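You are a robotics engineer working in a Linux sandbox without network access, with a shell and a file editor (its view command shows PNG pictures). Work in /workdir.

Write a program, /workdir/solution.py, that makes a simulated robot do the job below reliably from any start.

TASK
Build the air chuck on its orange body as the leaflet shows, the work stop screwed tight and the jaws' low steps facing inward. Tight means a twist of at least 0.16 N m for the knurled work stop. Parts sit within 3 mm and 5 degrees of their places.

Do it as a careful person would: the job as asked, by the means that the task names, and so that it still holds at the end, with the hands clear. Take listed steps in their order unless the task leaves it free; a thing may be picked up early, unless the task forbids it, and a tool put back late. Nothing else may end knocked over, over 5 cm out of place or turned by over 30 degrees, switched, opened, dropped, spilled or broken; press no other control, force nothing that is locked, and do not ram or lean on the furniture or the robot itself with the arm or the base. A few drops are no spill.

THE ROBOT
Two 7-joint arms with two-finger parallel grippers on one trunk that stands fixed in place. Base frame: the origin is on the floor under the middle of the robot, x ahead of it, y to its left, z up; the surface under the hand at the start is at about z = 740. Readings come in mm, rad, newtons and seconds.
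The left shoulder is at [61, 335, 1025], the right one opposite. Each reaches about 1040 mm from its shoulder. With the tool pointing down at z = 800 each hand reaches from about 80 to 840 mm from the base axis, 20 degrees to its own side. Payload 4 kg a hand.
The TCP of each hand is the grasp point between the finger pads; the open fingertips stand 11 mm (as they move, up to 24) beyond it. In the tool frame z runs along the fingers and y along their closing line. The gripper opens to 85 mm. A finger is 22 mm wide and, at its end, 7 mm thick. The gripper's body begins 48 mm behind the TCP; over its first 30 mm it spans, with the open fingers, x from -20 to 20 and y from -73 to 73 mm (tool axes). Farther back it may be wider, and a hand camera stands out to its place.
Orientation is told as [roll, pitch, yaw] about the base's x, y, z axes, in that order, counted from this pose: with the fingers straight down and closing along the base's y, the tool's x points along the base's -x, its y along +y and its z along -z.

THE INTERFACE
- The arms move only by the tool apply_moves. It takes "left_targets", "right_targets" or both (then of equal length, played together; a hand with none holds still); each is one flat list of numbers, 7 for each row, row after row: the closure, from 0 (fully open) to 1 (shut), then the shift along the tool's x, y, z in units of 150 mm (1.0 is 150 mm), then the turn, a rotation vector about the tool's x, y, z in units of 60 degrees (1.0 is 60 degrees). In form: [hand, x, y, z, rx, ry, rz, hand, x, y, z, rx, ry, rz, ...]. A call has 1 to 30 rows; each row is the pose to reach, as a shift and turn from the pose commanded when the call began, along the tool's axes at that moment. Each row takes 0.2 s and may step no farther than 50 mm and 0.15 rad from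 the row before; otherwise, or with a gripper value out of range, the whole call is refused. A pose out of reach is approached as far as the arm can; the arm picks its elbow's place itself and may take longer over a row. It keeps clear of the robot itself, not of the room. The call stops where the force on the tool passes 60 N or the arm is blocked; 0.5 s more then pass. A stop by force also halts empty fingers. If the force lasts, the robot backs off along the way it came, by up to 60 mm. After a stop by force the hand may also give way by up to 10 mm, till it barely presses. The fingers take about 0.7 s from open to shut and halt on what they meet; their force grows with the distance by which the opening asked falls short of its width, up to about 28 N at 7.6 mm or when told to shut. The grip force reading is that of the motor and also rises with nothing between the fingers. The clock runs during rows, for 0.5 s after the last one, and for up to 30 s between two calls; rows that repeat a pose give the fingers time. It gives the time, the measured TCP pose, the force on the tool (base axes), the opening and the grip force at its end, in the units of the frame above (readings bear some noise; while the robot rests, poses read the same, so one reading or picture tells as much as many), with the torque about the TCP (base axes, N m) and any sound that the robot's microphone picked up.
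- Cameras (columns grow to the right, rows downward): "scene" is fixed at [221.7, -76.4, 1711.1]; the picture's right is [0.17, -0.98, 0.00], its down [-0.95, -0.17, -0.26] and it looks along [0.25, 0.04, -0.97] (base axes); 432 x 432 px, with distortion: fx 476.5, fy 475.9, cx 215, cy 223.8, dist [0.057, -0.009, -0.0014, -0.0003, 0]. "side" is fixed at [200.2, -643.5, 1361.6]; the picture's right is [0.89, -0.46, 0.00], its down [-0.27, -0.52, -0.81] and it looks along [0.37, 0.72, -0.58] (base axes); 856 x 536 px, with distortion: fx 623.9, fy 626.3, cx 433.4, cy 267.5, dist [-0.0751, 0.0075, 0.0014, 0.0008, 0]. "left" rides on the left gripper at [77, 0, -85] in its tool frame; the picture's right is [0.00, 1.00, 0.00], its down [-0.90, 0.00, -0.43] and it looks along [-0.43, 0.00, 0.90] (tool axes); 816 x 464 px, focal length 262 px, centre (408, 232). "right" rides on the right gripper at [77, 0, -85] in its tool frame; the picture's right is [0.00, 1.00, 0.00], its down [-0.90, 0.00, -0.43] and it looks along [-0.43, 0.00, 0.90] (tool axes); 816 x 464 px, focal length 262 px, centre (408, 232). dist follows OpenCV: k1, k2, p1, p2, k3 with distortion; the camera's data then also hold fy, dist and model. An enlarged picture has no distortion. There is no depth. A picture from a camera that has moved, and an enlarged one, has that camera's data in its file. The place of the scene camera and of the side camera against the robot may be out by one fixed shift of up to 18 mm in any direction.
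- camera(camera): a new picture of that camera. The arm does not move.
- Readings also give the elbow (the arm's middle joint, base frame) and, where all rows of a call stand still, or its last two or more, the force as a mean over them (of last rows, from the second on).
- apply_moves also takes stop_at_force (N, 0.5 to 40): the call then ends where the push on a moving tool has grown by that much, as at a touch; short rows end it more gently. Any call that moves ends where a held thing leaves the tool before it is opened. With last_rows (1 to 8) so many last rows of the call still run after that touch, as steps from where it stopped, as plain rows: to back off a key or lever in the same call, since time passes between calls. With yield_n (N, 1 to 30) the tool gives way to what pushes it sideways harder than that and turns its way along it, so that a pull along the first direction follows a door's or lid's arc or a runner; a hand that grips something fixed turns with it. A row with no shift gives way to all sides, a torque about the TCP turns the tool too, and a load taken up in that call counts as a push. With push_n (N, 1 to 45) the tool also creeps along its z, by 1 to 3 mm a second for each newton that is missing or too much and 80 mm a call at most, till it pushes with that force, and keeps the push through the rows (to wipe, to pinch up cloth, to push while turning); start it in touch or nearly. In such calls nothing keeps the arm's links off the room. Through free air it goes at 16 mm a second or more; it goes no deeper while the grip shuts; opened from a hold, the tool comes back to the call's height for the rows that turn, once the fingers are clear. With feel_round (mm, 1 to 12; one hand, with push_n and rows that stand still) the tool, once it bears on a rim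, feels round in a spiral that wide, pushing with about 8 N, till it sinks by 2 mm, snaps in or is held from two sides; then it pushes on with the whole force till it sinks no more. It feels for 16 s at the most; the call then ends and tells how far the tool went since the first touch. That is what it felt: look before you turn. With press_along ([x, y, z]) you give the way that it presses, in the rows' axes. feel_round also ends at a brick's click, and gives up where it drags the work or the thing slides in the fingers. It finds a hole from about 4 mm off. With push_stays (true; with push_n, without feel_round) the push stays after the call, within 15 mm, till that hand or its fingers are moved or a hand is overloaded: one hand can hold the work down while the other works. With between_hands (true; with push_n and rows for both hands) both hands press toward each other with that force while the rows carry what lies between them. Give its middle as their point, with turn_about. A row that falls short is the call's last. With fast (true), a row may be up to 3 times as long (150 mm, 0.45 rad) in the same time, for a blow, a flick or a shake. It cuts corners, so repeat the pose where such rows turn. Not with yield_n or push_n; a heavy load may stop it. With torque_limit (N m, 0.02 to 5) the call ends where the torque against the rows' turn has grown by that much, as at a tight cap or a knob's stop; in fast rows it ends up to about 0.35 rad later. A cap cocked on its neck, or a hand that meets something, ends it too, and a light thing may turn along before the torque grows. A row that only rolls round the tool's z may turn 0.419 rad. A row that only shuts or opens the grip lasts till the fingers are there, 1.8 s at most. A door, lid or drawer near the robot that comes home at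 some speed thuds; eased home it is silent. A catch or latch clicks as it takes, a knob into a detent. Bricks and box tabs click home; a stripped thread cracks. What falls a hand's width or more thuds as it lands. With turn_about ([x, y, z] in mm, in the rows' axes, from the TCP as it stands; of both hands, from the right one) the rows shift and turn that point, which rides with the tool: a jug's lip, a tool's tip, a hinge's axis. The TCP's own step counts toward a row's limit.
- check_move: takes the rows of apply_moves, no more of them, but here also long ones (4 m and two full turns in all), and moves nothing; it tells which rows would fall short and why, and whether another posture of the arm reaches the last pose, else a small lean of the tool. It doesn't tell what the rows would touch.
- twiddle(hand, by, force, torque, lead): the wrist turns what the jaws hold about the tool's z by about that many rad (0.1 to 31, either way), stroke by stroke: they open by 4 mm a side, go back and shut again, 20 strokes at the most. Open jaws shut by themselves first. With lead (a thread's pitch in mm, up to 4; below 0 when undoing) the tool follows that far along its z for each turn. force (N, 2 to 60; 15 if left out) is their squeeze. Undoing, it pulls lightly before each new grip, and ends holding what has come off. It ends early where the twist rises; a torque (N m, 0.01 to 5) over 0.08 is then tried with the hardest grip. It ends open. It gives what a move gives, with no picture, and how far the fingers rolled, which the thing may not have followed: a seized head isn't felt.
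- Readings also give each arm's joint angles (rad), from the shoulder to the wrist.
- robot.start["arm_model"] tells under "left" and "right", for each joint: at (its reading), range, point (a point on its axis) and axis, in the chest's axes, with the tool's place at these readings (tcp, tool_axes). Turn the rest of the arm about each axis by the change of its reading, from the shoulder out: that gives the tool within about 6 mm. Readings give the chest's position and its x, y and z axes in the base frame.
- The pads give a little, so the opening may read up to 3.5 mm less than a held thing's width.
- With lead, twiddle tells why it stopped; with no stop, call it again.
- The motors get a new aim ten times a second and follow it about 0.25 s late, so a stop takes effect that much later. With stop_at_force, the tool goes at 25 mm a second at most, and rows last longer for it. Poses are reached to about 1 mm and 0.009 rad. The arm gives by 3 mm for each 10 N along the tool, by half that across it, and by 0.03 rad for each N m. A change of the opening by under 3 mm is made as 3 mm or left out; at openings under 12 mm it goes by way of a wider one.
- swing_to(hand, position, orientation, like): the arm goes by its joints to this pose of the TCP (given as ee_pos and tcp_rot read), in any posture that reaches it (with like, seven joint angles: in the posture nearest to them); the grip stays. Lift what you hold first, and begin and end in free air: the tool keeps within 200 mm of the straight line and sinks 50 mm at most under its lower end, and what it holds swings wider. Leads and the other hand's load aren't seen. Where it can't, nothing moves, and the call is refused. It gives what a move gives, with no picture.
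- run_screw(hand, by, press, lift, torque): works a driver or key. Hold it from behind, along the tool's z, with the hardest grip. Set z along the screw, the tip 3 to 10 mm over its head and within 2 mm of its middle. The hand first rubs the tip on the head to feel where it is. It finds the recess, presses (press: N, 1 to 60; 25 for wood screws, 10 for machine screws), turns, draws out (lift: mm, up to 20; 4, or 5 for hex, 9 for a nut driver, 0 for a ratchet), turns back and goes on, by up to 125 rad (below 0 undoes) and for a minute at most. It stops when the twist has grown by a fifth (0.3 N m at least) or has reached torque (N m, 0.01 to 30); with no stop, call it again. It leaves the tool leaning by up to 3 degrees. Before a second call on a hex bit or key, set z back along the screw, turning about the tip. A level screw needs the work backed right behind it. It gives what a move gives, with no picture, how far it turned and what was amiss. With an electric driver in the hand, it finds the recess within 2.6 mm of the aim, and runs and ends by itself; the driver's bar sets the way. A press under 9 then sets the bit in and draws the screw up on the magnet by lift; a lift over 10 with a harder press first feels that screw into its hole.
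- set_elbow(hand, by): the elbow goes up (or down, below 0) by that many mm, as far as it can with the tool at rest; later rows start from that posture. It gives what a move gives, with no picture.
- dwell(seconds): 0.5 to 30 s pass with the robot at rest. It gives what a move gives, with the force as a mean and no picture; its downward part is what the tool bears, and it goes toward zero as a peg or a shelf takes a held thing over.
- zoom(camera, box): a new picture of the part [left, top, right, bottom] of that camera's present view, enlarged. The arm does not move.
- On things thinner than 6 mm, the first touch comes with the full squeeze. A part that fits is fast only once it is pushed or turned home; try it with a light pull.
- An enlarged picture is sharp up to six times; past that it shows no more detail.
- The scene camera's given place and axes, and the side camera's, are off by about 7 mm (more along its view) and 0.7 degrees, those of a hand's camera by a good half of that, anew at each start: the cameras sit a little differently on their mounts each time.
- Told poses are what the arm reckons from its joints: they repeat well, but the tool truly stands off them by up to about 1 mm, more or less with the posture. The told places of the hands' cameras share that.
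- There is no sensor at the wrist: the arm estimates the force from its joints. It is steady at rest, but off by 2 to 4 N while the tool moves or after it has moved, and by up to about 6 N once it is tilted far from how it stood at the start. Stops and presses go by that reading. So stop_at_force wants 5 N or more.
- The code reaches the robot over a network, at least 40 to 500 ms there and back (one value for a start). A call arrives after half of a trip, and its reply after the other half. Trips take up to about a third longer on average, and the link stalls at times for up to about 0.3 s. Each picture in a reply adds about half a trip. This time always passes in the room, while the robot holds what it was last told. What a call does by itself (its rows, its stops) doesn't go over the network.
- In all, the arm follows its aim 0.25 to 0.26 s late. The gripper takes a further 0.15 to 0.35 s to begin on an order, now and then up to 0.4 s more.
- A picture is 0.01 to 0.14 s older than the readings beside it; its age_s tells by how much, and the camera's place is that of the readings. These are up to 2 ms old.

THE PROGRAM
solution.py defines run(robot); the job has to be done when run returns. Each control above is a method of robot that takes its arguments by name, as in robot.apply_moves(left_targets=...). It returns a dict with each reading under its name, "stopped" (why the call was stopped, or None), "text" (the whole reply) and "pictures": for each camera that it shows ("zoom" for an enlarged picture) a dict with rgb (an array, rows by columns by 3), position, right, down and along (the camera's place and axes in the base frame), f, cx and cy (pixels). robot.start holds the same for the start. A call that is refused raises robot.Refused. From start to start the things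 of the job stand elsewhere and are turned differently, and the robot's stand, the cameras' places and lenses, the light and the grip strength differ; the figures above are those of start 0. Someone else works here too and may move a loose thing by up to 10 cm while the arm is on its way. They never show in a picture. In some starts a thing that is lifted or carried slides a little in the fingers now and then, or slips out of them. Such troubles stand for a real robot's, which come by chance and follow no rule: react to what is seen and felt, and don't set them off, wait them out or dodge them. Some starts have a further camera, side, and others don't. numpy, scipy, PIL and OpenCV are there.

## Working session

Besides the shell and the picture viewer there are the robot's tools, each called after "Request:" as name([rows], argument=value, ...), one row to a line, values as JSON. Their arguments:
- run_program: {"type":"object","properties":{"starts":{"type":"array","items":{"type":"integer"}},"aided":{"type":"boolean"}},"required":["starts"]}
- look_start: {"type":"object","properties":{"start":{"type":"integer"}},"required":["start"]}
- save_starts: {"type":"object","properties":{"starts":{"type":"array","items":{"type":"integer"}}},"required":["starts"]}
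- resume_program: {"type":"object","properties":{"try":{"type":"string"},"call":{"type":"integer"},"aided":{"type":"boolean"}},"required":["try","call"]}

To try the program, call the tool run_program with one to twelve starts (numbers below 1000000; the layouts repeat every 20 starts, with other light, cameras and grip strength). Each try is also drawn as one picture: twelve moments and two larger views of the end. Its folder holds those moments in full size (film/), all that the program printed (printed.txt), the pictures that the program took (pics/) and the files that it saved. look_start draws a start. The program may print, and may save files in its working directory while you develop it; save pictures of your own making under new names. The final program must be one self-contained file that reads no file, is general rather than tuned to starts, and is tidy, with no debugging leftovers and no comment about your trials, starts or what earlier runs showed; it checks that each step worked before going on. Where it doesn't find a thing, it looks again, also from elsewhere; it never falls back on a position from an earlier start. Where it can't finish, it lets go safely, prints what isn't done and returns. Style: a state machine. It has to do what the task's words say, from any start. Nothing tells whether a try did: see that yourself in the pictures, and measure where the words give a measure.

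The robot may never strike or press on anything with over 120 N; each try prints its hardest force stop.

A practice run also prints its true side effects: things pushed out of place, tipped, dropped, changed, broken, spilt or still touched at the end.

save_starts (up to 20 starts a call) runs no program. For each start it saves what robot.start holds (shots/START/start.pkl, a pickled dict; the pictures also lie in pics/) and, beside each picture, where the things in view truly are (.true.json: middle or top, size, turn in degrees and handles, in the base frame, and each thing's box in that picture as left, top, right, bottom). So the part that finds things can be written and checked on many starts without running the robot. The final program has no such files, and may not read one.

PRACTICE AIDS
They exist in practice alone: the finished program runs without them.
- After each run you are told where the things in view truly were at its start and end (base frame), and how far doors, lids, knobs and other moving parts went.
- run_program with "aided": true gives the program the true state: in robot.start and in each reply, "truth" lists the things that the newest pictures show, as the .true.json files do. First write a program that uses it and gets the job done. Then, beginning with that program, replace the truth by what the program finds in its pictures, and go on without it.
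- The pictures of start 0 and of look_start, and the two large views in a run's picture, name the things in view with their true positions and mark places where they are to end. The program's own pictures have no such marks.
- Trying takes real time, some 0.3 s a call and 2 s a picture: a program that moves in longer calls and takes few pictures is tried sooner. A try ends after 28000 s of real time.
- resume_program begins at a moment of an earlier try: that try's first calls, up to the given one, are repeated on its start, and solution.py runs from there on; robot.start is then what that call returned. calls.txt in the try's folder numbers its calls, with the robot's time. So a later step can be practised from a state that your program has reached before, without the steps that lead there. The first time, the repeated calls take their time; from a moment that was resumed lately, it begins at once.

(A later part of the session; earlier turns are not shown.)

Request:
run_program(starts=[136,142,143,144,145,146])

```text
start 136: the program ran to its end; ended at 773 s after 300 calls; force stops 0; side effects: none; picture: runs/036_start136/film.png
truly, at the start (base frame, mm): chuck piston middle [416.0, 70.0, 759.0], turned -74.0 degrees; chuck cover middle [623.0, 293.0, 752.0], turned -2.0 degrees; master jaw middle [446.0, -99.0, 759.0], turned 93.0 degrees; stepped top jaw middle [684.0, -212.0, 760.0], turned 64.0 degrees; master jaw middle [650.0, -48.0, 759.0], turned 167.0 degrees; stepped top jaw middle [586.0, -203.0, 760.0], turned 179.0 degrees; master jaw middle [670.0, 33.0, 759.0], turned 91.0 degrees; stepped top jaw middle [573.0, -51.0, 760.0], turned 21.0 degrees; knurled work stop middle [419.0, 305.0, 747.0], turned 176.0 degrees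; soft jaw pack middle [415.0, 522.0, 750.0], turned -4.0 degrees; air chuck leaflet middle [810.0, 39.0, 873.0], turned -92.0 degrees
truly, at the end (base frame, mm): chuck piston middle [535.0, 80.0, 788.0], turned -74.0 degrees; chuck cover middle [535.0, 80.0, 798.0], turned 30.0 degrees; master jaw middle [516.0, 113.0, 789.0], turned 120.0 degrees; stepped top jaw middle [515.0, 116.0, 820.0], turned 120.0 degrees; master jaw middle [573.0, 80.0, 789.0], turned 180.0 degrees; stepped top jaw middle [514.0, 44.0, 820.0], turned -120.0 degrees; master jaw middle [516.0, 47.0, 789.0], turned 60.0 degrees; stepped top jaw middle [576.0, 80.0, 820.0], turned 0.0 degrees; knurled work stop middle [535.0, 80.0, 817.0], turned 21.0 degrees; orange plug middle [395.0, -458.0, 748.0], turned 0.0 degrees; green plug middle [443.0, -458.0, 748.0], turned 0.0 degrees; blue plug middle [491.0, -458.0, 748.0], turned 0.0 degrees; soft jaw pack middle [415.0, 522.0, 750.0], turned -4.0 degrees; brown sample mailer right inner wall middle [400.0, 621.0, 741.0], turned to 0.0 degrees (shut 90.0, open 0.0); brown sample mailer right wall top middle [400.0, 654.0, 741.0], turned to 0.0 degrees (shut 90.0, open 0.0); brown sample mailer right outer wall middle [400.0, 688.0, 741.0], turned to -0.0 degrees (shut 90.0, open 0.0)
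truly, parts that move: brown sample mailer right inner wall turns from 90 (shut) to 0 (open) degrees: 0 at the start, 0 to 0 on the way, 0 at the end; brown sample mailer right wall top turns from 90 (shut) to 0 (open) degrees: 0 at the start, 0 to 0 on the way, 0 at the end; brown sample mailer right outer wall turns from 90 (shut) to 0 (open) degrees: -0 at the start, -0 to -0 on the way, -0 at the end; brown sample mailer right back ear turns from 90 (shut) to 0 (open) degrees: 0 at the start, 0 to 0 on the way, 0 at the end; brown sample mailer right front ear turns from 90 (shut) to 0 (open) degrees: -0 at the start, -0 to -0 on the way, -0 at the end; brown sample mailer right lid wing turns from 90 (shut) to 0 (open) degrees: 0 at the start, 0 to 0 on the way, 0 at the end
Setback in carry: the right arm stopped short: stopped in row 4 (right hand): the held thing left the tool; the commanded pose is now the measured one
Setback in carry: the right arm stopped short: stopped in row 12 (right hand): the held thing left the tool; the commanded pose is now the measured one
The chuck is built: all parts are in their places and the work stop is tight.

start 142: the program ran to its end; ended at 675 s after 290 calls; force stops 0; side effects: none; picture: runs/036_start142/film.png
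truly, at the start (base frame, mm): chuck piston middle [435.0, 238.0, 759.0], turned -9.0 degrees; chuck cover middle [626.0, 219.0, 752.0], turned 154.0 degrees; master jaw middle [506.0, -120.0, 759.0], turned -96.0 degrees; stepped top jaw middle [545.0, -185.0, 760.0], turned 161.0 degrees; master jaw middle [492.0, -71.0, 759.0], turned 157.0 degrees; stepped top jaw middle [589.0, -346.0, 760.0], turned 8.0 degrees; master jaw middle [469.0, 30.0, 759.0], turned -53.0 degrees; stepped top jaw middle [700.0, -61.0, 760.0], turned -164.0 degrees; knurled work stop middle [431.0, 86.0, 747.0], turned 97.0 degrees; soft jaw pack middle [465.0, 422.0, 750.0], turned -4.0 degrees; brown sample mailer right inner wall middle [450.0, 521.0, 741.0], turned to 0.0 degrees (shut 90.0, open 0.0); brown sample mailer right wall top middle [450.0, 554.0, 741.0], turned to 0.0 degrees (shut 90.0, open 0.0); green plug middle [493.0, -557.0, 748.0], turned 0.0 degrees; blue plug middle [541.0, -557.0, 748.0], turned 0.0 degrees; orange plug middle [445.0, -557.0, 748.0], turned 0.0 degrees
truly, at the end (base frame, mm): chuck piston middle [585.0, -20.0, 788.0], turned -39.0 degrees; chuck cover middle [585.0, -20.0, 798.0], turned 150.0 degrees; master jaw middle [566.0, -53.0, 789.0], turned -120.0 degrees; stepped top jaw middle [565.0, -56.0, 820.0], turned -120.0 degrees; master jaw middle [623.0, -20.0, 789.0], turned 180.0 degrees; stepped top jaw middle [626.0, -19.0, 820.0], turned 0.0 degrees; master jaw middle [566.0, 13.0, 789.0], turned -60.0 degrees; stepped top jaw middle [565.0, 16.0, 820.0], turned 120.0 degrees; knurled work stop middle [585.0, -20.0, 817.0], turned -34.0 degrees; soft jaw pack middle [465.0, 422.0, 750.0], turned -4.0 degrees; brown sample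 mailer right inner wall middle [450.0, 521.0, 741.0], turned to 0.0 degrees (shut 90.0, open 0.0); orange plug middle [445.0, -557.0, 748.0], turned 0.0 degrees; brown sample mailer right wall top middle [450.0, 554.0, 741.0], turned to 0.0 degrees (shut 90.0, open 0.0); green plug middle [493.0, -557.0, 748.0], turned 0.0 degrees; brown sample mailer right outer wall middle [450.0, 588.0, 741.0], turned to -0.0 degrees (shut 90.0, open 0.0); brown sample mailer right front ear middle [364.0, 597.0, 741.0], turned to -0.0 degrees (shut 90.0, open 0.0)
truly, parts that move: brown sample mailer right inner wall turns from 90 (shut) to 0 (open) degrees: 0 at the start, 0 to 0 on the way, 0 at the end; brown sample mailer right wall top turns from 90 (shut) to 0 (open) degrees: 0 at the start, 0 to 0 on the way, 0 at the end; brown sample mailer right outer wall turns from 90 (shut) to 0 (open) degrees: -0 at the start, -0 to -0 on the way, -0 at the end; brown sample mailer right front ear turns from 90 (shut) to 0 (open) degrees: -0 at the start, -0 to -0 on the way, -0 at the end; brown sample mailer right back ear turns from 90 (shut) to 0 (open) degrees: 0 at the start, 0 to 0 on the way, 0 at the end; brown sample mailer right lid wing turns from 90 (shut) to 0 (open) degrees: 0 at the start, 0 to 0 on the way, 0 at the end
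Setback in carry: the right arm stopped short: stopped in row 5 (right hand): the held thing left the tool; the commanded pose is now the measured one
Setback in insert: the top jaw does not go in
Setback in carry: the right arm stopped short: out of reach
The chuck is built: all parts are in their places and the work stop is tight.

start 143: the program ran to its end; ended at 595 s after 239 calls; force stops 0; side effects: none; picture: runs/036_start143/film.png
truly, at the start (base frame, mm): chuck piston middle [594.0, 118.0, 759.0], turned -41.0 degrees; chuck cover middle [578.0, 261.0, 752.0], turned -179.0 degrees; master jaw middle [527.0, -219.0, 759.0], turned -157.0 degrees; stepped top jaw middle [583.0, -77.0, 760.0], turned 24.0 degrees; master jaw middle [434.0, -334.0, 759.0], turned -26.0 degrees; stepped top jaw middle [520.0, -123.0, 760.0], turned -53.0 degrees; master jaw middle [416.0, -116.0, 759.0], turned 98.0 degrees; stepped top jaw middle [397.0, -30.0, 760.0], turned 155.0 degrees; knurled work stop middle [431.0, 252.0, 747.0], turned -61.0 degrees; blue plug middle [491.0, -507.0, 748.0], turned 0.0 degrees; green plug middle [443.0, -507.0, 748.0], turned 0.0 degrees; orange plug middle [395.0, -507.0, 748.0], turned 0.0 degrees; air chuck leaflet middle [760.0, 101.0, 873.0], turned -88.0 degrees
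truly, at the end (base frame, mm): chuck piston middle [535.0, 30.0, 788.0], turned -41.0 degrees; chuck cover middle [535.0, 30.0, 798.0], turned 150.0 degrees; master jaw middle [516.0, -3.0, 789.0], turned -120.0 degrees; stepped top jaw middle [576.0, 30.0, 820.0], turned 0.0 degrees; master jaw middle [573.0, 30.0, 789.0], turned 0.0 degrees; stepped top jaw middle [514.0, -6.0, 820.0], turned -120.0 degrees; master jaw middle [516.0, 63.0, 789.0], turned 120.0 degrees; stepped top jaw middle [515.0, 65.0, 820.0], turned 120.0 degrees; knurled work stop middle [535.0, 30.0, 817.0], turned 141.0 degrees; soft jaw pack middle [415.0, 472.0, 750.0], turned -4.0 degrees; orange plug middle [395.0, -507.0, 748.0], turned 0.0 degrees; green plug middle [443.0, -507.0, 748.0], turned 0.0 degrees; blue plug middle [491.0, -507.0, 748.0], turned 0.0 degrees; brown sample mailer right inner wall middle [400.0, 571.0, 741.0], turned to 0.0 degrees (shut 90.0, open 0.0); brown sample mailer right wall top middle [400.0, 604.0, 741.0], turned to 0.0 degrees (shut 90.0, open 0.0); brown sample mailer right outer wall middle [400.0, 638.0, 741.0], turned to -0.0 degrees (shut 90.0, open 0.0)
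truly, parts that move: brown sample mailer right inner wall turns from 90 (shut) to 0 (open) degrees: 0 at the start, 0 to 0 on the way, 0 at the end; brown sample mailer right wall top turns from 90 (shut) to 0 (open) degrees: 0 at the start, 0 to 0 on the way, 0 at the end; brown sample mailer right outer wall turns from 90 (shut) to 0 (open) degrees: -0 at the start, -0 to -0 on the way, -0 at the end; brown sample mailer right front ear turns from 90 (shut) to 0 (open) degrees: -0 at the start, -0 to -0 on the way, -0 at the end; brown sample mailer right back ear turns from 90 (shut) to 0 (open) degrees: 0 at the start, 0 to 0 on the way, 0 at the end
Setback in pick: the cover is no longer where it was
The chuck is built: all parts are in their places and the work stop is tight.

start 144: the program ran to its end; ended at 543 s after 230 calls; force stops 0; side effects: none; picture: runs/036_start144/film.png
truly, at the start (base frame, mm): chuck piston middle [513.0, -138.0, 759.0], turned 179.0 degrees; chuck cover middle [425.0, 200.0, 752.0], turned -88.0 degrees; master jaw middle [531.0, -189.0, 759.0], turned -74.0 degrees; stepped top jaw middle [452.0, -90.0, 760.0], turned 53.0 degrees; master jaw middle [591.0, -77.0, 759.0], turned -22.0 degrees; stepped top jaw middle [355.0, 24.0, 760.0], turned 33.0 degrees; master jaw middle [309.0, -195.0, 759.0], turned -133.0 degrees; stepped top jaw middle [571.0, -297.0, 760.0], turned 89.0 degrees; knurled work stop middle [560.0, 149.0, 747.0], turned 96.0 degrees; air chuck leaflet middle [749.0, 40.0, 873.0], turned -86.0 degrees; soft jaw pack middle [365.0, 472.0, 750.0], turned -4.0 degrees; green plug middle [393.0, -507.0, 748.0], turned 0.0 degrees; blue plug middle [441.0, -507.0, 748.0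], turned 0.0 degrees
truly, at the end (base frame, mm): chuck piston middle [485.0, 30.0, 788.0], turned 179.0 degrees; chuck cover middle [485.0, 31.0, 798.0], turned -90.0 degrees; master jaw middle [466.0, 63.0, 789.0], turned -60.0 degrees; stepped top jaw middle [465.0, 66.0, 820.0], turned 120.0 degrees; master jaw middle [523.0, 30.0, 789.0], turned 0.0 degrees; stepped top jaw middle [527.0, 31.0, 820.0], turned 0.0 degrees; master jaw middle [466.0, -3.0, 789.0], turned -120.0 degrees; stepped top jaw middle [464.0, -5.0, 820.0], turned -120.0 degrees; knurled work stop middle [485.0, 30.0, 817.0], turned -64.0 degrees; soft jaw pack middle [365.0, 472.0, 750.0], turned -4.0 degrees; green plug middle [393.0, -507.0, 748.0], turned 0.0 degrees; blue plug middle [441.0, -507.0, 748.0], turned 0.0 degrees; orange plug middle [345.0, -507.0, 748.0], turned 0.0 degrees; brown sample mailer right inner wall middle [350.0, 571.0, 741.0], turned to 0.0 degrees (shut 90.0, open 0.0); brown sample mailer right wall top middle [350.0, 604.0, 741.0], turned to 0.0 degrees (shut 90.0, open 0.0); brown sample mailer right outer wall middle [350.0, 638.0, 741.0], turned to -0.0 degrees (shut 90.0, open 0.0)
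truly, parts that move: brown sample mailer right inner wall turns from 90 (shut) to 0 (open) degrees: 0 at the start, 0 to 0 on the way, 0 at the end; brown sample mailer right wall top turns from 90 (shut) to 0 (open) degrees: 0 at the start, 0 to 0 on the way, 0 at the end; brown sample mailer right outer wall turns from 90 (shut) to 0 (open) degrees: -0 at the start, -0 to -0 on the way, -0 at the end; brown sample mailer right back ear turns from 90 (shut) to 0 (open) degrees: 0 at the start, 0 to 0 on the way, 0 at the end; brown sample mailer right front ear turns from 90 (shut) to 0 (open) degrees: -0 at the start, -0 to -0 on the way, -0 at the end; brown sample mailer right lid wing turns from 90 (shut) to 0 (open) degrees: 0 at the start, 0 to 0 on the way, 0 at the end
The chuck is built: all parts are in their places and the work stop is tight.

start 145: the program ran to its end; ended at 781 s after 309 calls; force stops 0; side effects: none; picture: runs/036_start145/film.png
truly, at the start (base frame, mm): chuck piston middle [534.0, 118.0, 759.0], turned 116.0 degrees; chuck cover middle [643.0, 46.0, 752.0], turned 88.0 degrees; master jaw middle [605.0, -222.0, 759.0], turned -121.0 degrees; stepped top jaw middle [564.0, -280.0, 760.0], turned -64.0 degrees; master jaw middle [408.0, -74.0, 759.0], turned 160.0 degrees; stepped top jaw middle [518.0, -434.0, 760.0], turned 56.0 degrees; master jaw middle [543.0, -345.0, 759.0], turned -49.0 degrees; stepped top jaw middle [450.0, -263.0, 760.0], turned 7.0 degrees; knurled work stop middle [508.0, -196.0, 747.0], turned -110.0 degrees; orange plug middle [445.0, -658.0, 748.0], turned 0.0 degrees; green plug middle [493.0, -658.0, 748.0], turned 0.0 degrees; blue plug middle [541.0, -658.0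, 748.0], turned 0.0 degrees; soft jaw pack middle [465.0, 322.0, 750.0], turned -4.0 degrees
truly, at the end (base frame, mm): chuck piston middle [585.0, -120.0, 788.0], turned 83.0 degrees; chuck cover middle [585.0, -120.0, 798.0], turned 30.0 degrees; master jaw middle [566.0, -153.0, 789.0], turned -120.0 degrees; stepped top jaw middle [626.0, -120.0, 820.0], turned 0.0 degrees; master jaw middle [566.0, -87.0, 789.0], turned 120.0 degrees; stepped top jaw middle [565.0, -156.0, 820.0], turned -120.0 degrees; master jaw middle [623.0, -120.0, 789.0], turned 0.0 degrees; stepped top jaw middle [565.0, -84.0, 820.0], turned 120.0 degrees; knurled work stop middle [585.0, -120.0, 817.0], turned 120.0 degrees; brown sample mailer right inner wall middle [450.0, 421.0, 741.0], turned to 0.0 degrees (shut 90.0, open 0.0); soft jaw pack middle [465.0, 322.0, 750.0], turned -4.0 degrees; brown sample mailer right wall top middle [450.0, 454.0, 741.0], turned to 0.0 degrees (shut 90.0, open 0.0); brown sample mailer right outer wall middle [450.0, 488.0, 741.0], turned to -0.0 degrees (shut 90.0, open 0.0); brown sample mailer right front ear middle [364.0, 497.0, 741.0], turned to -0.0 degrees (shut 90.0, open 0.0); brown sample mailer right back ear middle [536.0, 497.0, 741.0], turned to 0.0 degrees (shut 90.0, open 0.0); brown sample mailer front wall middle [363.0, 617.0, 741.0], turned to 0.0 degrees (shut 90.0, open 0.0)
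truly, parts that move: brown sample mailer right inner wall turns from 90 (shut) to 0 (open) degrees: 0 at the start, 0 to 0 on the way, 0 at the end; brown sample mailer right wall top turns from 90 (shut) to 0 (open) degrees: 0 at the start, 0 to 0 on the way, 0 at the end; brown sample mailer right outer wall turns from 90 (shut) to 0 (open) degrees: -0 at the start, -0 to -0 on the way, -0 at the end; brown sample mailer right front ear turns from 90 (shut) to 0 (open) degrees: -0 at the start, -0 to -0 on the way, -0 at the end; brown sample mailer right back ear turns from 90 (shut) to 0 (open) degrees: 0 at the start, 0 to 0 on the way, 0 at the end; brown sample mailer front wall turns from 90 (shut) to 0 (open) degrees: 0 at the start, 0 to 0 on the way, 0 at the end
Setback in pick: the piston is no longer where it was
Setback in carry: the right arm stopped short: stopped in row 6 (right hand): the held thing left the tool; the commanded pose is now the measured one
Setback in carry: the right arm stopped short: stopped in row 5 (right hand): the held thing left the tool; the commanded pose is now the measured one
Setback in carry: the right arm stopped short: stopped in row 8 (right hand): the held thing left the tool; the commanded pose is now the measured one
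The chuck is built: all parts are in their places and the work stop is tight.

start 146: the program ran to its end; ended at 553 s after 237 calls; force stops 0; side effects: none; picture: runs/036_start146/film.png
truly, at the start (base frame, mm): chuck piston middle [441.0, 141.0, 759.0], turned -16.0 degrees; chuck cover middle [565.0, 134.0, 752.0], turned 82.0 degrees; master jaw middle [525.0, 36.0, 759.0], turned -174.0 degrees; stepped top jaw middle [402.0, 79.0, 760.0], turned -105.0 degrees; master jaw middle [505.0, -430.0, 759.0], turned 145.0 degrees; stepped top jaw middle [697.0, -241.0, 760.0], turned -52.0 degrees; master jaw middle [701.0, -71.0, 759.0], turned 14.0 degrees; stepped top jaw middle [661.0, 17.0, 760.0], turned 134.0 degrees; knurled work stop middle [517.0, -176.0, 747.0], turned 147.0 degrees; soft jaw pack middle [465.0, 372.0, 750.0], turned -4.0 degrees; orange plug middle [445.0, -607.0, 748.0], turned 0.0 degrees; green plug middle [493.0, -607.0, 748.0], turned 0.0 degrees; blue plug middle [541.0, -607.0, 748.0], turned 0.0 degrees
truly, at the end (base frame, mm): chuck piston middle [585.0, -70.0, 788.0], turned -46.0 degrees; chuck cover middle [585.0, -70.0, 798.0], turned 30.0 degrees; master jaw middle [623.0, -69.0, 789.0], turned -180.0 degrees; stepped top jaw middle [564.0, -106.0, 820.0], turned -120.0 degrees; master jaw middle [566.0, -103.0, 789.0], turned -120.0 degrees; stepped top jaw middle [627.0, -69.0, 820.0], turned 0.0 degrees; master jaw middle [566.0, -37.0, 789.0], turned -60.0 degrees; stepped top jaw middle [564.0, -34.0, 820.0], turned 120.0 degrees; knurled work stop middle [585.0, -70.0, 817.0], turned 18.0 degrees; soft jaw pack middle [465.0, 372.0, 750.0], turned -4.0 degrees; brown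 sample mailer right inner wall middle [450.0, 471.0, 741.0], turned to 0.0 degrees (shut 90.0, open 0.0); brown sample mailer right wall top middle [450.0, 504.0, 741.0], turned to 0.0 degrees (shut 90.0, open 0.0); brown sample mailer right outer wall middle [450.0, 538.0, 741.0], turned to -0.0 degrees (shut 90.0, open 0.0); brown sample mailer right front ear middle [364.0, 547.0, 741.0], turned to -0.0 degrees (shut 90.0, open 0.0); brown sample mailer right back ear middle [535.0, 547.0, 741.0], turned to 0.0 degrees (shut 90.0, open 0.0); orange plug middle [445.0, -607.0, 748.0], turned 0.0 degrees
truly, parts that move: brown sample mailer right inner wall turns from 90 (shut) to 0 (open) degrees: 0 at the start, 0 to 0 on the way, 0 at the end; brown sample mailer right wall top turns from 90 (shut) to 0 (open) degrees: 0 at the start, 0 to 0 on the way, 0 at the end; brown sample mailer right outer wall turns from 90 (shut) to 0 (open) degrees: -0 at the start, -0 to -0 on the way, -0 at the end; brown sample mailer right front ear turns from 90 (shut) to 0 (open) degrees: -0 at the start, -0 to -0 on the way, -0 at the end; brown sample mailer right back ear turns from 90 (shut) to 0 (open) degrees: 0 at the start, 0 to 0 on the way, 0 at the end; brown sample mailer front wall turns from 90 (shut) to 0 (open) degrees: 0 at the start, 0 to 0 on the way, 0 at the end
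The chuck is built: all parts are in their places and the work stop is tight.
```

```bash
cd /workdir && mkdir -p tmp/v6 && cp src/*.py tmp/v6/ && python3 dev/build.py final && cat src/a_head.py src/b_shapes.py
```

```text
1640 lines
"""Builds the air chuck: piston, master jaws, cover, work stop, top jaws.

Every part is found by fitting its edge model to pictures of the hand cameras, measured again
between the fingers, set down under a force limit and checked in its place.  A part that was
moved or has slipped out is looked for again and, where it lies on its side, stood up first.
Lengths are in mm, angles in rad, and a pose is a 4 x 4 matrix in the base frame.
"""
from contextlib import suppress
from dataclasses import dataclass, replace
from functools import cached_property, lru_cache
from itertools import chain, islice, product

import cv2
import numpy as np
from scipy.ndimage import maximum_filter
from scipy.spatial.transform import Rotation

TAU = 2 * np.pi
QUARTER = TAU / 4


# ------------------------------------------------------------------------------------- poses

def pose(position=(0, 0, 0), turn=(0, 0, 0)):
    """Pose from a position and a rotation vector."""
    result = np.eye(4)
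    result[:3, :3] = cv2.Rodrigues(np.array(turn, float))[0]
    result[:3, 3] = position
    return result


def upright(x, y, z, yaw=0.0):
    return pose((x, y, z), (0, 0, yaw))


def spin(angle):
    return pose(turn=(0, 0, angle))


def pitch(angle):
    return pose(turn=(0, angle, 0))


def inverse(frame):
    return np.linalg.inv(frame)


def apply(frame, points):
    return np.asarray(points, float) @ frame[:3, :3].T + frame[:3, 3]


def shifted(frame, by):
    return pose(by) @ frame


def raised(frame, by):
    return shifted(frame, (0, 0, by))


def turned(frame, turn, about):
    """The pose turned by a rotation vector about a point."""
    return pose(about, turn) @ pose(-np.asarray(about, float)) @ frame


def between(one, other, share):
    step = inverse(one) @ other
    return one @ pose(share * step[:3, 3], share * turn_of(step))


def close(one, other, distance, angle):
    step = inverse(one) @ other
    return norm(step[:3, 3]) < distance and norm(turn_of(step)) < angle


def turn_of(frame):
    return Rotation.from_matrix(frame[:3, :3]).as_rotvec()


def yaw_of(frame):
    """Twist about the vertical of a pose that is not upside down."""
    return np.arctan2(frame[1, 0] - frame[0, 1], frame[0, 0] + frame[1, 1])


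def tilt_of(frame):
    return np.arccos(np.clip(frame[2, 2], -1, 1))


def lean_of(frame):
    """The rotation vector that tips the vertical into the pose's z."""
    return unit(np.array([-frame[1, 2], frame[0, 2], 0])) * tilt_of(frame)


def wrap(angle, period=TAU):
    return (angle + period / 2) % period - period / 2


def norm(vector):
    return float(np.linalg.norm(vector))


def unit(vectors):
    return vectors / np.maximum(np.linalg.norm(vectors, axis=-1, keepdims=True), 1e-9)


# ------------------------------------------------------------------------------------ shapes

def segment(start, end, spacing):
    """Points along a straight edge, each followed by its tangent."""
    start, end = np.array(start, float), np.array(end, float)
    count = max(2, int(norm(end - start) / spacing))
    points = start + np.outer(np.arange(1, count + 1) / (count + 1), end - start)
    return np.hstack([points, np.tile(unit(end - start), (count, 1))])


@dataclass
class Prism:
    """An upright box (half sizes hx, hy) or cylinder (radius hx), or a hole of that form."""
    z0: float
    z1: float
    hx: float
    hy: float = None
    x: float = 0.0
    y: float = 0.0
    top: float = 0.0        # chamfers
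    bottom: float = 0.0
    hole: bool = False
    turn: float = 0.0       # about the shape's axis

    def __post_init__(self):
        self.frame = spin(self.turn) @ pose((self.x, self.y, 0))
        self.unframe = inverse(self.frame)

    def distance(self, points):
        """Signed distance, negative inside."""
        x, y, z = np.moveaxis(apply(self.unframe, points), -1, 0)
        if self.hy is None:
            side = np.hypot(x, y) - self.hx
        else:
            side = np.maximum(abs(x) - self.hx, abs(y) - self.hy)
        bevel = np.maximum(0, np.maximum(z - self.z1 + self.top, self.z0 + self.bottom - z))
        if self.hole:
            return np.maximum(side - bevel, np.maximum(z - self.z1 - 0.5, self.z0 - z - self.bottom))
        return np.maximum(side + bevel, np.maximum(z - self.z1, self.z0 - z))

    def placed(self, edges):
        return np.hstack([apply(self.frame, edges[:, :3]), edges[:, 3:] @ self.frame[:3, :3].T])

    def outline(self, grow, z, spacing):
        hx = self.hx + grow
        if self.hy is None:
            angle = np.linspace(0, TAU, max(16, int(TAU * hx / spacing)), endpoint=False)
            cos, sin = np.cos(angle), np.sin(angle)
            return self.placed(np.c_[hx * cos, hx * sin, z + 0 * cos, -sin, cos, 0 * cos])
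        hy = self.hy + grow
        corners = [(hx, hy, z), (-hx, hy, z), (-hx, -hy, z), (hx, -hy, z)]
        return self.placed(np.vstack([segment(corners[i - 1], corners[i], spacing) for i in range(4)]))

    def rims(self, spacing):
        sign = 1 if self.hole else -1
        levels = {(0, self.z1 - self.top), (sign * self.top, self.z1),
                  (0, self.z0 + self.bottom), (sign * self.bottom, self.z0)}
        return np.vstack([self.outline(grow, z, spacing) for grow, z in sorted(levels)])

    def sides(self, eye, spacing):
        """The upright edges of a box, or the outline of a cylinder as seen from the eye."""
        if self.hy is None:
            ex, ey, _ = apply(self.unframe, eye)
            half = np.arccos(min(1, self.hx / max(np.hypot(ex, ey), 1e-6)))
            angles = np.arctan2(ey, ex) + np.array([-half, half])
            feet = self.hx * np.c_[np.cos(angles), np.sin(angles)]
        else:
            feet = [(i * self.hx, j * self.hy) for i in (-1, 1) for j in (-1, 1)]
        return self.placed(np.vstack([segment((*foot, self.z0 + self.bottom), (*foot, self.z1 - self.top), spacing)
                                      for foot in feet]))

    def hides(self, points, eye, margin):
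        """Which points have this prism, grown sideways by the margin, between them and the eye."""
        start = apply(self.unframe, points)
        way = apply(self.unframe, eye) - start
        way[abs(way) < 1e-9] = 1e-9
        slabs = [(2, self.z0, self.z1)]
        near, far = np.zeros(len(start)), np.ones(len(start))
        if self.hy is None:
            length = (way[:, :2] ** 2).sum(1)
            middle = -(start[:, :2] * way[:, :2]).sum(1) / length
            square = middle ** 2 - ((start[:, :2] ** 2).sum(1) - (self.hx + margin) ** 2) / length
            half = np.sqrt(np.maximum(square, 0))
            near, far = np.maximum(near, middle - half), np.minimum(far, middle + half)
        else:
            slabs += [(0, -self.hx - margin, self.hx + margin), (1, -self.hy - margin, self.hy + margin)]
        for axis, low, high in slabs:
            a, b = (low - start[:, axis]) / way[:, axis], (high - start[:, axis]) / way[:, axis]
            near, far = np.maximum(near, np.minimum(a, b)), np.minimum(far, np.maximum(a, b))
        return (far - near) * np.linalg.norm(way, axis=1) > 1.2


class Shape:
    """A thing made of prisms, with the edges that a camera sees on it."""
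    SIGHT = np.r_[0.4, 0.8, 1.3, np.arange(2, 12, 1.0), np.arange(12, 70, 2.0)]

    def __init__(self, name, prisms, period=TAU, spacing=1.3, lines=()):
        self.name, self.period, self.spacing = name, period, spacing     # period 0: round
        self.solids = [prism for prism in prisms if not prism.hole]
        self.holes = [prism for prism in prisms if prism.hole]
        rims = np.vstack([prism.rims(spacing) for prism in prisms] + list(lines))
        self.rims = rims[self.on_an_edge(rims[:, :3])]
        self.points = self.rims[:, :3]
        self.height = max(prism.z1 for prism in self.solids)
        self.middle = np.array([0, 0, self.height / 2])
        self.radius = np.linalg.norm(self.points - self.middle, axis=1).max()

    def distance(self, points):
        result = np.min([prism.distance(points) for prism in self.solids], axis=0)
        for hole in self.holes:
            result = np.maximum(result, -hole.distance(points))
        return result

    def on_an_edge(self, points):
        """Leaves out the rims that lie buried where two prisms meet."""
        around = points[:, None] + 0.15 * np.vstack([np.eye(3), -np.eye(3)])
        distance = self.distance(around)
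        return (distance.max(1) > 0.05) & (distance.min(1) < 0.05)

    def edges(self, eye, thin=1):
        """Points and tangents of the edges that the shape does not hide from the eye itself."""
        edges = np.vstack([self.rims] + [prism.sides(eye, self.spacing) for prism in self.solids])[::thin]
        sight = edges[:, None, :3] + unit(eye - edges[:, :3])[:, None] * self.SIGHT[:, None]
        return edges[self.distance(sight).min(1) > -0.06]

    def turns(self, step):
        """Turns about its axis that cover all looks of the shape."""
        return np.arange(0, (self.period or step) - 0.01, step)

    def aligned(self, frame, like):
        """Of the poses in which the shape looks as in the frame, the one nearest to another pose."""
        turn = yaw_of(inverse(frame) @ like)
        return frame @ spin(turn - wrap(turn, self.period) if self.period else turn)

    def attitudes(self, tilts, step=QUARTER):
        """The shape tipped by each of the tilts, to sides that are a step apart, at all yaws."""
        for tilt in tilts:
            if np.sin(tilt) < 0.01:
                yield from (spin(yaw) @ pitch(tilt) for yaw in self.turns(0.2))
            else:
                yield from (spin(yaw) @ pitch(tilt) @ spin(side)
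                            for yaw, side in product(np.arange(0, TAU, 0.22), self.turns(step)))

    def resting(self, attitude, spot):
        """The pose in that attitude with the middle above the spot and the lowest point level with it."""
        under = np.r_[apply(attitude, self.middle)[:2], apply(attitude, self.points)[:, 2].min()]
        return shifted(attitude, spot - under)


def threefold(**prism):
    return [Prism(turn=k * TAU / 3, **prism) for k in range(3)]


JAW_CIRCLE = 37.9           # radius of the middles of the pockets
BODY = Shape("orange body", [
    Prism(0, 10.15, 70.85), Prism(10.15, 46, 57.77, top=0.8), Prism(46, 77.25, 4.08, top=1.05),
    Prism(30.05, 46, 15.9, top=0.85, hole=True),
    *threefold(z0=30.1, z1=46, hx=15.94, hy=10.26, x=JAW_CIRCLE, top=0.87, hole=True)], TAU / 3, 2.6)
PISTON = Shape("piston", [
    Prism(0, 15.85, 15.58, top=0.4, bottom=0.85), Prism(15.85, 37, 9.99, top=0.4),
    Prism(0, 37, 4.33, top=0.4, bottom=0.8, hole=True)], 0,
    lines=[Prism(0, 0, 15.58).outline(0, z, 1.3) for z in (6.5, 9.4)])
MASTER_JAW = Shape("master jaw", [
    Prism(0, 15.63, 15.59, 10, top=0.4, bottom=0.8), Prism(15.63, 30, 12, 7, top=0.8),
    *[Prism(30, 38, 2.51, x=x, top=0.9) for x in (-7, 7)]], np.pi)
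COVER = Shape("cover", [
    Prism(0, 5.1, 57.85, top=0.4, bottom=0.4), Prism(5.1, 24, 16.9, top=0.4),
    Prism(0, 24, 10.39, top=0.35, bottom=0.8, hole=True),
    *threefold(z0=0, z1=5.1, hx=12.5, hy=7.52, x=JAW_CIRCLE, top=0.35, bottom=0.8, hole=True)], TAU / 3, 2.2)
WORK_STOP = Shape("work stop", [
    Prism(0, 3, 11), Prism(3, 14, 16, top=0.45, bottom=0.45),
    Prism(0, 14, 4.32, top=0.42, bottom=0.8, hole=True)], 0)
TOP_JAW = Shape("top jaw", [                     # the high step is toward +x
    Prism(0, 26, 20, 9, top=0.4, bottom=0.8), Prism(26, 40, 5.31, 8.6, x=14.27, top=0.6),
    *[Prism(0, 26, 2.74, x=x, top=0.42, bottom=0.8, hole=True) for x in (-9.98, 4)]])


def tip_reach(opening):
    """How far the fingertips stand beyond the TCP: the fingers swing on 57 mm links."""
    return np.sqrt(57.15 ** 2 - (opening / 2 - 6) ** 2) - 32.6


def gripper(opening):
    """The gripper's bulk, in the tool frame."""
    tip, half = tip_reach(opening), opening / 2
    prisms = [Prism(-130, -48, 40, 40)]
    for side in (-1, 1):
        prisms += [Prism(tip - 37.5, tip, 11, 3.5, y=side * (half + 3.5)),
                   Prism(tip - 40, tip - 7, 8, 6, y=side * (half + 12)),
                   Prism(-70, tip - 42, 20, (76 - half) / 2, y=side * (76 + half) / 2)]
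    return Shape("gripper", prisms, spacing=20)


@lru_cache
def hand_points(opening):
    """Points all over the fingers, the gripper, its camera and the wrist, in the tool frame."""
    def section(x0, x1, y0, y1, z):
        corners = np.array([(x0, y0, z), (x1, y0, z), (x1, y1, z), (x0, y1, z)])
        spacing = 4 if z > -30 else 12
        return np.vstack([corners] + [segment(corners[i - 1], corners[i], spacing)[:, :3] for i in range(4)])

    tip, half = tip_reach(opening), opening / 2
    depths = 0, 7, 10, 25, 42, 55, tip + 48         # a finger's sections, from its tip on
    widths = 11, 11, 11, 11, 14, 20, 20
    backs = 7, 7, 12, 16, 24, 38, 73 - half
    finger = np.vstack([section(-np.interp(depth, depths, widths), np.interp(depth, depths, widths),
                                half, half + np.interp(depth, depths, backs), tip - depth)
                        for depth in (*range(0, 42, 4), 48, 55, tip + 48)])
    return np.vstack([finger, finger * (1, -1, 1), section(-20, 20, -73, 73, -78),
                      *[section(55, 96, -22, 22, z) for z in (-74, -100)],
                      *[Prism(0, 0, 45 if z > -100 else 60).outline(0, z, 12)[:, :3] for z in range(-80, -320, -12)]])


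def finger_pads(opening):
    """The clean edges of the two pads, in the tool frame."""
    tip, width, corner = tip_reach(opening), 10.97, 1.34
    rear, edges = tip - 37.4, []
    for side in (-1, 1):
        face, layer, back = (side * (opening / 2 + y) for y in (0.06, 1.63, 6.68))
        edges += [segment((width, y, rear), (width, y, tip - 5), 1) for y in (face, layer, back)]
        edges += [segment((width, layer, rear), (width, back, rear), 0.5),
                  segment((width - corner, face, tip - corner), (width - corner, back, tip - corner), 0.5),
                  segment((6, face, tip), (-6, face, tip), 1),
                  segment((-width, face, rear), (-width, face, tip - 5), 1),
                  segment((-width, face, rear), (width, face, rear), 1)]
    return Wire(np.vstack(edges))


class Wire:
    """Edges that are always in sight."""
    radius, spacing = 20, 1

    def __init__(self, edges):
        self.rims, self.middle = edges, edges[:, :3].mean(0)

    def edges(self, eye, thin=1):
        return self.rims[::thin]
```

```bash
cd /workdir && cat src/c_vision.py
```

```text
# ------------------------------------------------------------------------------------ vision

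SEEN, SURE = 0.55, 0.73     # shares of its edges by which a thing counts as seen, and as seen beyond doubt


@dataclass
class Fit:
    """A shape at a pose, and the share of its edges that a picture bears out."""
    shape: Shape
    pose: np.ndarray
    score: float = 0.0

    @property
    def middle(self):
        return apply(self.pose, self.shape.middle)

    @property
    def points(self):
        return apply(self.pose, self.shape.points)

    def distance(self, points, limit=20.0):
        """How near any of the points comes, up to the limit."""
        near = points[np.linalg.norm(points - self.middle, axis=1) < self.shape.radius + limit]
        return self.shape.distance(apply(inverse(self.pose), near)).min(initial=limit)


class View:
    """A picture from a known camera pose (x right, y down, z along the view)."""

    def __init__(self, picture, camera, hand=(), known=()):
        self.rgb, self.f = picture["rgb"], picture["f"]
        self.centre = np.array([picture["cx"], picture["cy"]]) - 0.5
        self.size = np.array(self.rgb.shape[1::-1])
        self.camera, self.eye = camera, camera[:3, 3]
        self.hand, self.known = list(hand), list(known)
        self.screens = self.hand + self.known           # these may hide what is looked for
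        self.blurs, self.maps = {}, {}

    @cached_property
    def tones(self):
        return 16 * np.sqrt(self.rgb.astype(np.float32) + 8)

    def project(self, points):
        local = (points - self.eye) @ self.camera[:3, :3]
        return self.f * local[..., :2] / np.maximum(local[..., 2:], 1) + self.centre

    def scale(self, point):
        """Pixels for a millimetre at that point."""
        return self.f / max((point - self.eye) @ self.camera[:3, 2], 1)

    def on_level(self, pixels, z):
        """Where the rays of these pixels meet a level plane."""
        flat = (np.asarray(pixels) - self.centre) / self.f
        rays = flat @ self.camera[:3, :2].T + self.camera[:3, 2]
        return self.eye + rays * (z - self.eye[2]) / np.minimum(rays[..., 2:], -1e-3)

    def inside(self, pixels):
        return ((pixels > 3) & (pixels < self.size - 4)).all(-1)

    def hidden(self, points, screens, margin=0.0):
        """Which points lie behind any of the screens."""
        result = np.zeros(len(points), bool)
        for screen in screens:
            undo = inverse(screen.pose)
            local, eye = apply(undo, points), apply(undo, self.eye)
            for prism in screen.shape.solids:
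                result |= prism.hides(local, eye, margin)
        return result

    def blurred(self, sigma):
        """The smoothed picture, and the slope that its grain alone gives."""
        if sigma not in self.blurs:
            image = cv2.GaussianBlur(self.tones, (0, 0), sigma)
            grain = np.median(np.linalg.norm(image[::4, 2::4] - image[::4, :-2:4], axis=2)) / 2
            self.blurs[sigma] = image, grain
        return self.blurs[sigma]

    def seen_edges(self, shape, frame, thin=1, screened=True):
        """World points, pixels and picture normals of the edges in sight, and their share of all."""
        edges = shape.edges(apply(inverse(frame), self.eye), thin)
        points, tangents = apply(frame, edges[:, :3]), edges[:, 3:] @ frame[:3, :3].T
        pixels = self.project(points)
        along = self.project(points + 0.1 * tangents) - pixels
        length = np.linalg.norm(along, axis=1)
        keep = length > 0.02 * self.scale(points.mean(0))
        total = max(keep.sum(), 1)
        keep &= self.inside(pixels) & ~self.hidden(points, self.screens if screened else ())
        return points[keep], pixels[keep], unit(along[keep])[:, ::-1] * (-1, 1), keep.sum() / total

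    def find_edges(self, pixels, normals, span, sigma):
        """For each pixel, the step along its normal to the likeliest edge, and a weight for it."""
        image, grain = self.blurred(sigma)
        steps = np.arange(-span - 1, span + 1.01, 0.5)
        tangents = normals[:, ::-1] * (1, -1) * max(1.0, sigma)
        profile = 0
        for aside in (-1.5, 0, 1.5):
            where = ((pixels + aside * tangents)[:, None] + normals[:, None] * steps[:, None]).astype(np.float32)
            profile = profile + cv2.remap(image, where[..., 0], where[..., 1], cv2.INTER_LINEAR,
                                          borderMode=cv2.BORDER_REPLICATE) / 3
        slope = np.linalg.norm(profile[:, 2:] - profile[:, :-2], axis=2)
        before, here, after = slope[:, :-2], slope[:, 1:-1], slope[:, 2:]
        floor = max(2.5 * grain, 0.8 / sigma)
        peaks = (here >= before) & (here > after) & (here > np.maximum(floor, 0.1 * slope.max(1, keepdims=True)))
        merit = peaks * np.sqrt(here) * np.exp(-0.5 * (steps[2:-2] / (0.45 * span)) ** 2)
        best = np.arange(len(pixels)), merit.argmax(1)
        bend = np.minimum(before[best] - 2 * here[best] + after[best], -1e-6)
        step = steps[2:-2][best[1]] + np.clip(0.25 * (before[best] - after[best]) / bend, -0.25, 0.25)
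        return step, (merit[best] > 0) * np.minimum(1, here[best] / (3 * floor))

    def refine(self, shape, start, spread, pivot=None, slack=1.5, anchor=None):
        """Fits a shape that is within slack of the start.  The spread tells how far it may be
        turned about, and shifted along, the axes of the pivot from the anchor."""
        anchor = start if anchor is None else anchor
        pivot = pose(apply(anchor, shape.middle)) if pivot is None else pivot
        relative = inverse(pivot) @ start @ inverse(anchor) @ pivot
        change, frame = np.r_[turn_of(relative), relative[:3, 3]], start
        stiffness = np.diag(1 / np.square(spread))
        scale = self.scale(apply(start, shape.middle))
        widest = max(3.0, slack * scale)
        spans = [max(2.0, widest * 0.68 ** k) for k in range(int(np.log(widest / 2) / 0.38) + 3)]
        for span in spans:
            points, pixels, normals, _ = self.seen_edges(shape, frame, 2 if span > 4 else 1)
            if len(points) < 12:
                return Fit(shape, frame)
            step, weight = self.find_edges(pixels, normals, round(span), max(0.6, round(span / 3) / 2))
            local = (points - self.eye) @ self.camera[:3, :3]
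            pull = np.c_[normals, -(normals * local[:, :2]).sum(1) / local[:, 2]] * self.f / local[:, 2:]
            pull = pull @ self.camera[:3, :3].T
            jacobian = np.hstack([np.cross(points - apply(pivot, change[3:]), pull) @ pivot[:3, :3],
                                  pull @ pivot[:3, :3]])
            move = np.zeros(6)
            for tolerance in span * np.array([0.8, 0.5, 0.3, 0.25, 0.25]):
                trust = weight / (1 + ((step - jacobian @ move) / tolerance) ** 2) ** 2 / (4 * tolerance ** 2)
                move = np.linalg.solve(jacobian.T @ (trust[:, None] * jacobian) + stiffness,
                                       jacobian.T @ (trust * step) - stiffness @ change)
            change = change + move
            frame = pivot @ pose(change[3:], change[:3]) @ inverse(pivot) @ anchor
        return Fit(shape, frame, self.score(shape, frame))

    def confirm(self, shape, starts, spread, pivot=None):
        """Fits a shape from one start after another, till the picture bears it out well."""
        fits = []
        for start in starts:
            fits.append(self.refine(shape, start, spread, pivot, slack=2.5))
            if fits[-1].score > SURE:
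                break
        return max(fits, key=lambda fit: fit.score)

    def score(self, shape, frame):
        """The share of the shape's edges in sight that the picture shows."""
        points, pixels, normals, share = self.seen_edges(shape, frame)
        if len(points) < 12:
            return 0.0
        step, weight = self.find_edges(pixels, normals, 2, 0.6)
        return float(np.mean((abs(step) < 1.0) * np.minimum(1, 2 * weight))) * min(1, share / 0.25)

    def evidence(self, fit):
        """The length of a fit's edges that the picture shows, less a half of those that it lacks."""
        return (1.5 * fit.score - 0.5) * len(self.seen_edges(fit.shape, fit.pose)[0]) * fit.shape.spacing

    def blueness(self, fit):
        """How far blue outweighs red in the bluest tenth of a fit's outline; the rest may glare."""
        mask = np.zeros(self.size[::-1], np.uint8)
        cv2.fillConvexPoly(mask, cv2.convexHull(self.project(fit.points).astype(np.int32)), 1)
        red, _, blue = self.rgb[mask > 0].T + 1.0
        return np.percentile((blue - red) / (blue + red), 90) if len(red) else 0.0

    def credible(self, fit):
        """Rules out chance fits: a cover seen edge-on suits any straight edge, and the cover's hub
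        has the outline of the work stop, though not its blue."""
        if fit.shape is COVER:
            return abs(fit.pose[:3, 2] @ unit(self.eye - fit.middle)) > 0.35
        return fit.shape is not WORK_STOP or self.blueness(fit) > 0.15

    def edge_cells(self, pixels, normals, shrink):
        """Direction, row and column of edges in the edge maps."""
        cells = np.clip(np.round((pixels + 0.5) / shrink - 0.5).astype(int), 0, self.size // shrink - 1)
        directions = np.round(np.arctan2(normals[:, 1], normals[:, 0]) / (np.pi / 8)).astype(int) % 8
        return directions, cells[:, 1], cells[:, 0]

    def edge_maps(self, shrink):
        """The shrunken picture's edge strength in eight directions, without the known things' edges."""
        if shrink not in self.maps:
            small = cv2.resize(cv2.GaussianBlur(self.tones, (0, 0), 0.6 * shrink), None, fx=1 / shrink,
                               fy=1 / shrink, interpolation=cv2.INTER_LINEAR)
            dx, dy = cv2.Sobel(small, -1, 1, 0) / 8, cv2.Sobel(small, -1, 0, 1) / 8
            strength = np.sqrt((dx ** 2 + dy ** 2).sum(2)) + 1e-3
            strong = strength / (strength + 5) * strength / cv2.dilate(strength, np.ones((3, 3)))
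            maps = np.stack([
                cv2.GaussianBlur(strong * (np.linalg.norm(dx * np.cos(a) + dy * np.sin(a), axis=2) / strength) ** 6,
                                 (0, 0), 0.8) for a in np.arange(8) * np.pi / 8])
            known = np.zeros(maps.shape, bool)
            for thing in self.known:
                _, pixels, normals, _ = self.seen_edges(thing.shape, thing.pose, screened=False)
                known[self.edge_cells(pixels, normals, shrink)] = True
            self.maps[shrink] = maps * ~maximum_filter(known, (3, 5, 5), mode=("wrap", "constant", "constant"))
        return self.maps[shrink]

    def slide(self, shape, frame, reach):
        """Slides a guess over its level, up to reach, to where its edges agree best with the picture."""
        middle = apply(frame, shape.middle)
        scale = self.scale(middle)
        shrink = max(1, round(scale * min(shape.radius / 28, 1.4)))
        _, pixels, normals, share = self.seen_edges(shape, frame, 3)
        if share < 0.2:
            return Fit(shape, frame)
        count = int(np.ceil(reach * scale / shrink))
        padded = np.pad(self.edge_maps(shrink), ((0, 0), (count, count), (count, count)))
        windows = np.lib.stride_tricks.sliding_window_view(padded, (2 * count + 1,) * 2, axis=(1, 2))
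        votes = windows[self.edge_cells(pixels, normals, shrink)].mean(0)
        row, column = np.unravel_index(votes.argmax(), votes.shape)
        moved = self.on_level(self.project(middle) + shrink * (np.array([column, row]) - count), middle[2])
        return Fit(shape, shifted(frame, moved - middle), float(votes.max()))

    def likeliest(self, shape, guesses, reach, keep):
        return sorted((self.slide(shape, guess, reach) for guess in guesses), key=lambda fit: -fit.score)[:keep]

    def search(self, shape, guesses, reach, spread, keep=3):
        """The fits that grow from the likeliest of the guessed poses, the best first."""
        fits = [self.refine(shape, fit.pose, spread, slack=max(2.5, shape.radius / 14))
                for fit in self.likeliest(shape, guesses, reach, keep)]
        return sorted(fits, key=self.evidence, reverse=True)

    def strange_spots(self, middle, radius, size, others):
        """The places round a point, on its level, where a thing of that size would explain the most unknown edges."""
        shrink = max(1, round(self.scale(middle)))
        edges = self.edge_maps(shrink).max(0)
        cells = np.moveaxis(np.indices(edges.shape)[::-1], 0, -1)
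        points = self.on_level(shrink * (cells + 0.5) - 0.5, middle[2])
        near = np.linalg.norm(points - middle, axis=2) < radius
        near[near] = ~self.hidden(points[near], self.hand + others, 4)
        density = cv2.GaussianBlur(edges ** 2 * near, (0, 0), size ** 2 / 64 * self.scale(middle) / shrink)
        return [point for point, _ in islice(peaks(density, points, density.max() / 3, lambda _: 1.35 * size), 3)]


def peaks(values, points, least, gap):
    """Yields the points and values of a map's peaks, the highest first, each gap(value) from the next."""
    values = values.copy()
    while values.max() > least:
        cell = np.unravel_index(values.argmax(), values.shape)
        yield points[cell], float(values[cell])
        values[np.linalg.norm(points - points[cell], axis=2) < gap(values[cell])] = 0


class TableMap:
    """A view redrawn from straight above."""
    CELL = 2.5
    XS, YS = np.arange(150, 920, CELL), np.arange(-620, 620, CELL)

    def __init__(self, view, table, height):
        self.view = view
        self.points = np.stack(np.meshgrid(self.XS, self.YS, table + height, indexing="ij"), -1)[:, :, 0]
        pixels = view.project(self.points).astype(np.float32)
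        self.feet = view.on_level(pixels, table)
        self.seen = view.inside(pixels) & (unit(view.eye - self.points)[..., 2] > 0.6)
        self.seen &= ~self.behind(view.screens, self.seen, 3)
        self.tones = np.log(cv2.remap(view.rgb, pixels[..., 0], pixels[..., 1], cv2.INTER_LINEAR) + np.float32(12))

    @classmethod
    def cells(cls, points):
        """The rows and columns of the cells under the points."""
        return tuple(np.clip(np.round((points[..., axis] - ticks[0]) / cls.CELL).astype(int), 0, len(ticks) - 1)
                     for axis, ticks in enumerate((cls.XS, cls.YS)))

    @classmethod
    def depth(cls, cells):
        """How far each cell lies within the marked ones."""
        return cls.CELL * cv2.distanceTransform(cells.astype(np.uint8), cv2.DIST_L2, 5)

    def behind(self, screens, cells, margin):
        result = np.zeros_like(cells)
        result[cells] = self.view.hidden(self.feet[cells], screens, margin)
        return result

    def orange_spots(self):
        red, green, blue = np.moveaxis(self.tones, 2, 0)
        orange = np.clip(np.minimum(red - blue, 4 * (red - green)) - 0.5, 0, 0.8)
        orange = cv2.GaussianBlur(orange * self.seen, (0, 0), 14)
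        return [point for point, _ in islice(peaks(orange, self.points, 0.06, lambda _: 130), 3)]

    def patches(self, cells, least):
        """The connected patches of the marked cells that are at least that large."""
        _, labels, figures, _ = cv2.connectedComponentsWithStats(cells.astype(np.uint8), connectivity=4)
        areas = figures[1:, cv2.CC_STAT_AREA] * self.CELL ** 2
        return [labels == label + 1 for label in np.flatnonzero(areas > least)]

    def bare(self, middle, wide=np.inf):
        """The bare table: smooth patches of the colour that is commonest round the middle, and those
        of any colour that hold a circle so wide."""
        def alike(difference, hue, shade):
            brightness = difference.mean(-1, keepdims=True)
            return (np.linalg.norm(difference - brightness, axis=-1) < hue) & (abs(brightness[..., 0]) < shade)

        tones = cv2.GaussianBlur(self.tones, (0, 0), 0.8)
        slope = np.linalg.norm(cv2.morphologyEx(tones, cv2.MORPH_GRADIENT, np.ones((3, 3))), axis=2)
        smooth = self.patches(self.seen & (slope < 0.06 + 2 * np.median(slope[self.seen])), 3000)
        near = np.linalg.norm(self.points - middle, axis=2) < 300
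        if not smooth:
            return np.zeros_like(near)
        colour = np.median(tones[max(smooth, key=lambda patch: (patch & near).sum())], axis=0)
        core = np.any([patch for patch in smooth if 2 * self.depth(patch).max() > wide
                       or alike(np.median(tones[patch], axis=0) - colour, 0.13, 0.35)], axis=0)
        weight = core.astype(np.float32)
        local = cv2.blur(tones * weight[..., None], (25, 25)) / (cv2.blur(weight, (25, 25))[..., None] + 1e-6)
        return np.any(self.patches(core | self.seen & alike(self.tones - local, 0.09, 0.25), 1500), axis=0)

    def plain(self, bare, known):
        """The cells that show the bare table or a known thing."""
        return bare | self.behind(known, ~bare, 4)

    def blots(self, plain):
        """Middles and radii of the other patches, as far as they are of a part's size."""
        cells = self.seen & ~plain & (self.depth(self.depth(~plain) < 68) > 72)
        radii, found = cv2.GaussianBlur(self.depth(cells), (0, 0), 0.8), []
        for point, radius in peaks(radii, self.points, 6.3, lambda radius: radius + 14):
            ring = self.seen & (abs(np.linalg.norm(self.points - point, axis=2) - radius - 16) < 4)
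            if plain[ring].sum() > 0.5 * ring.sum():
                found.append((point, radius))
        return found
```

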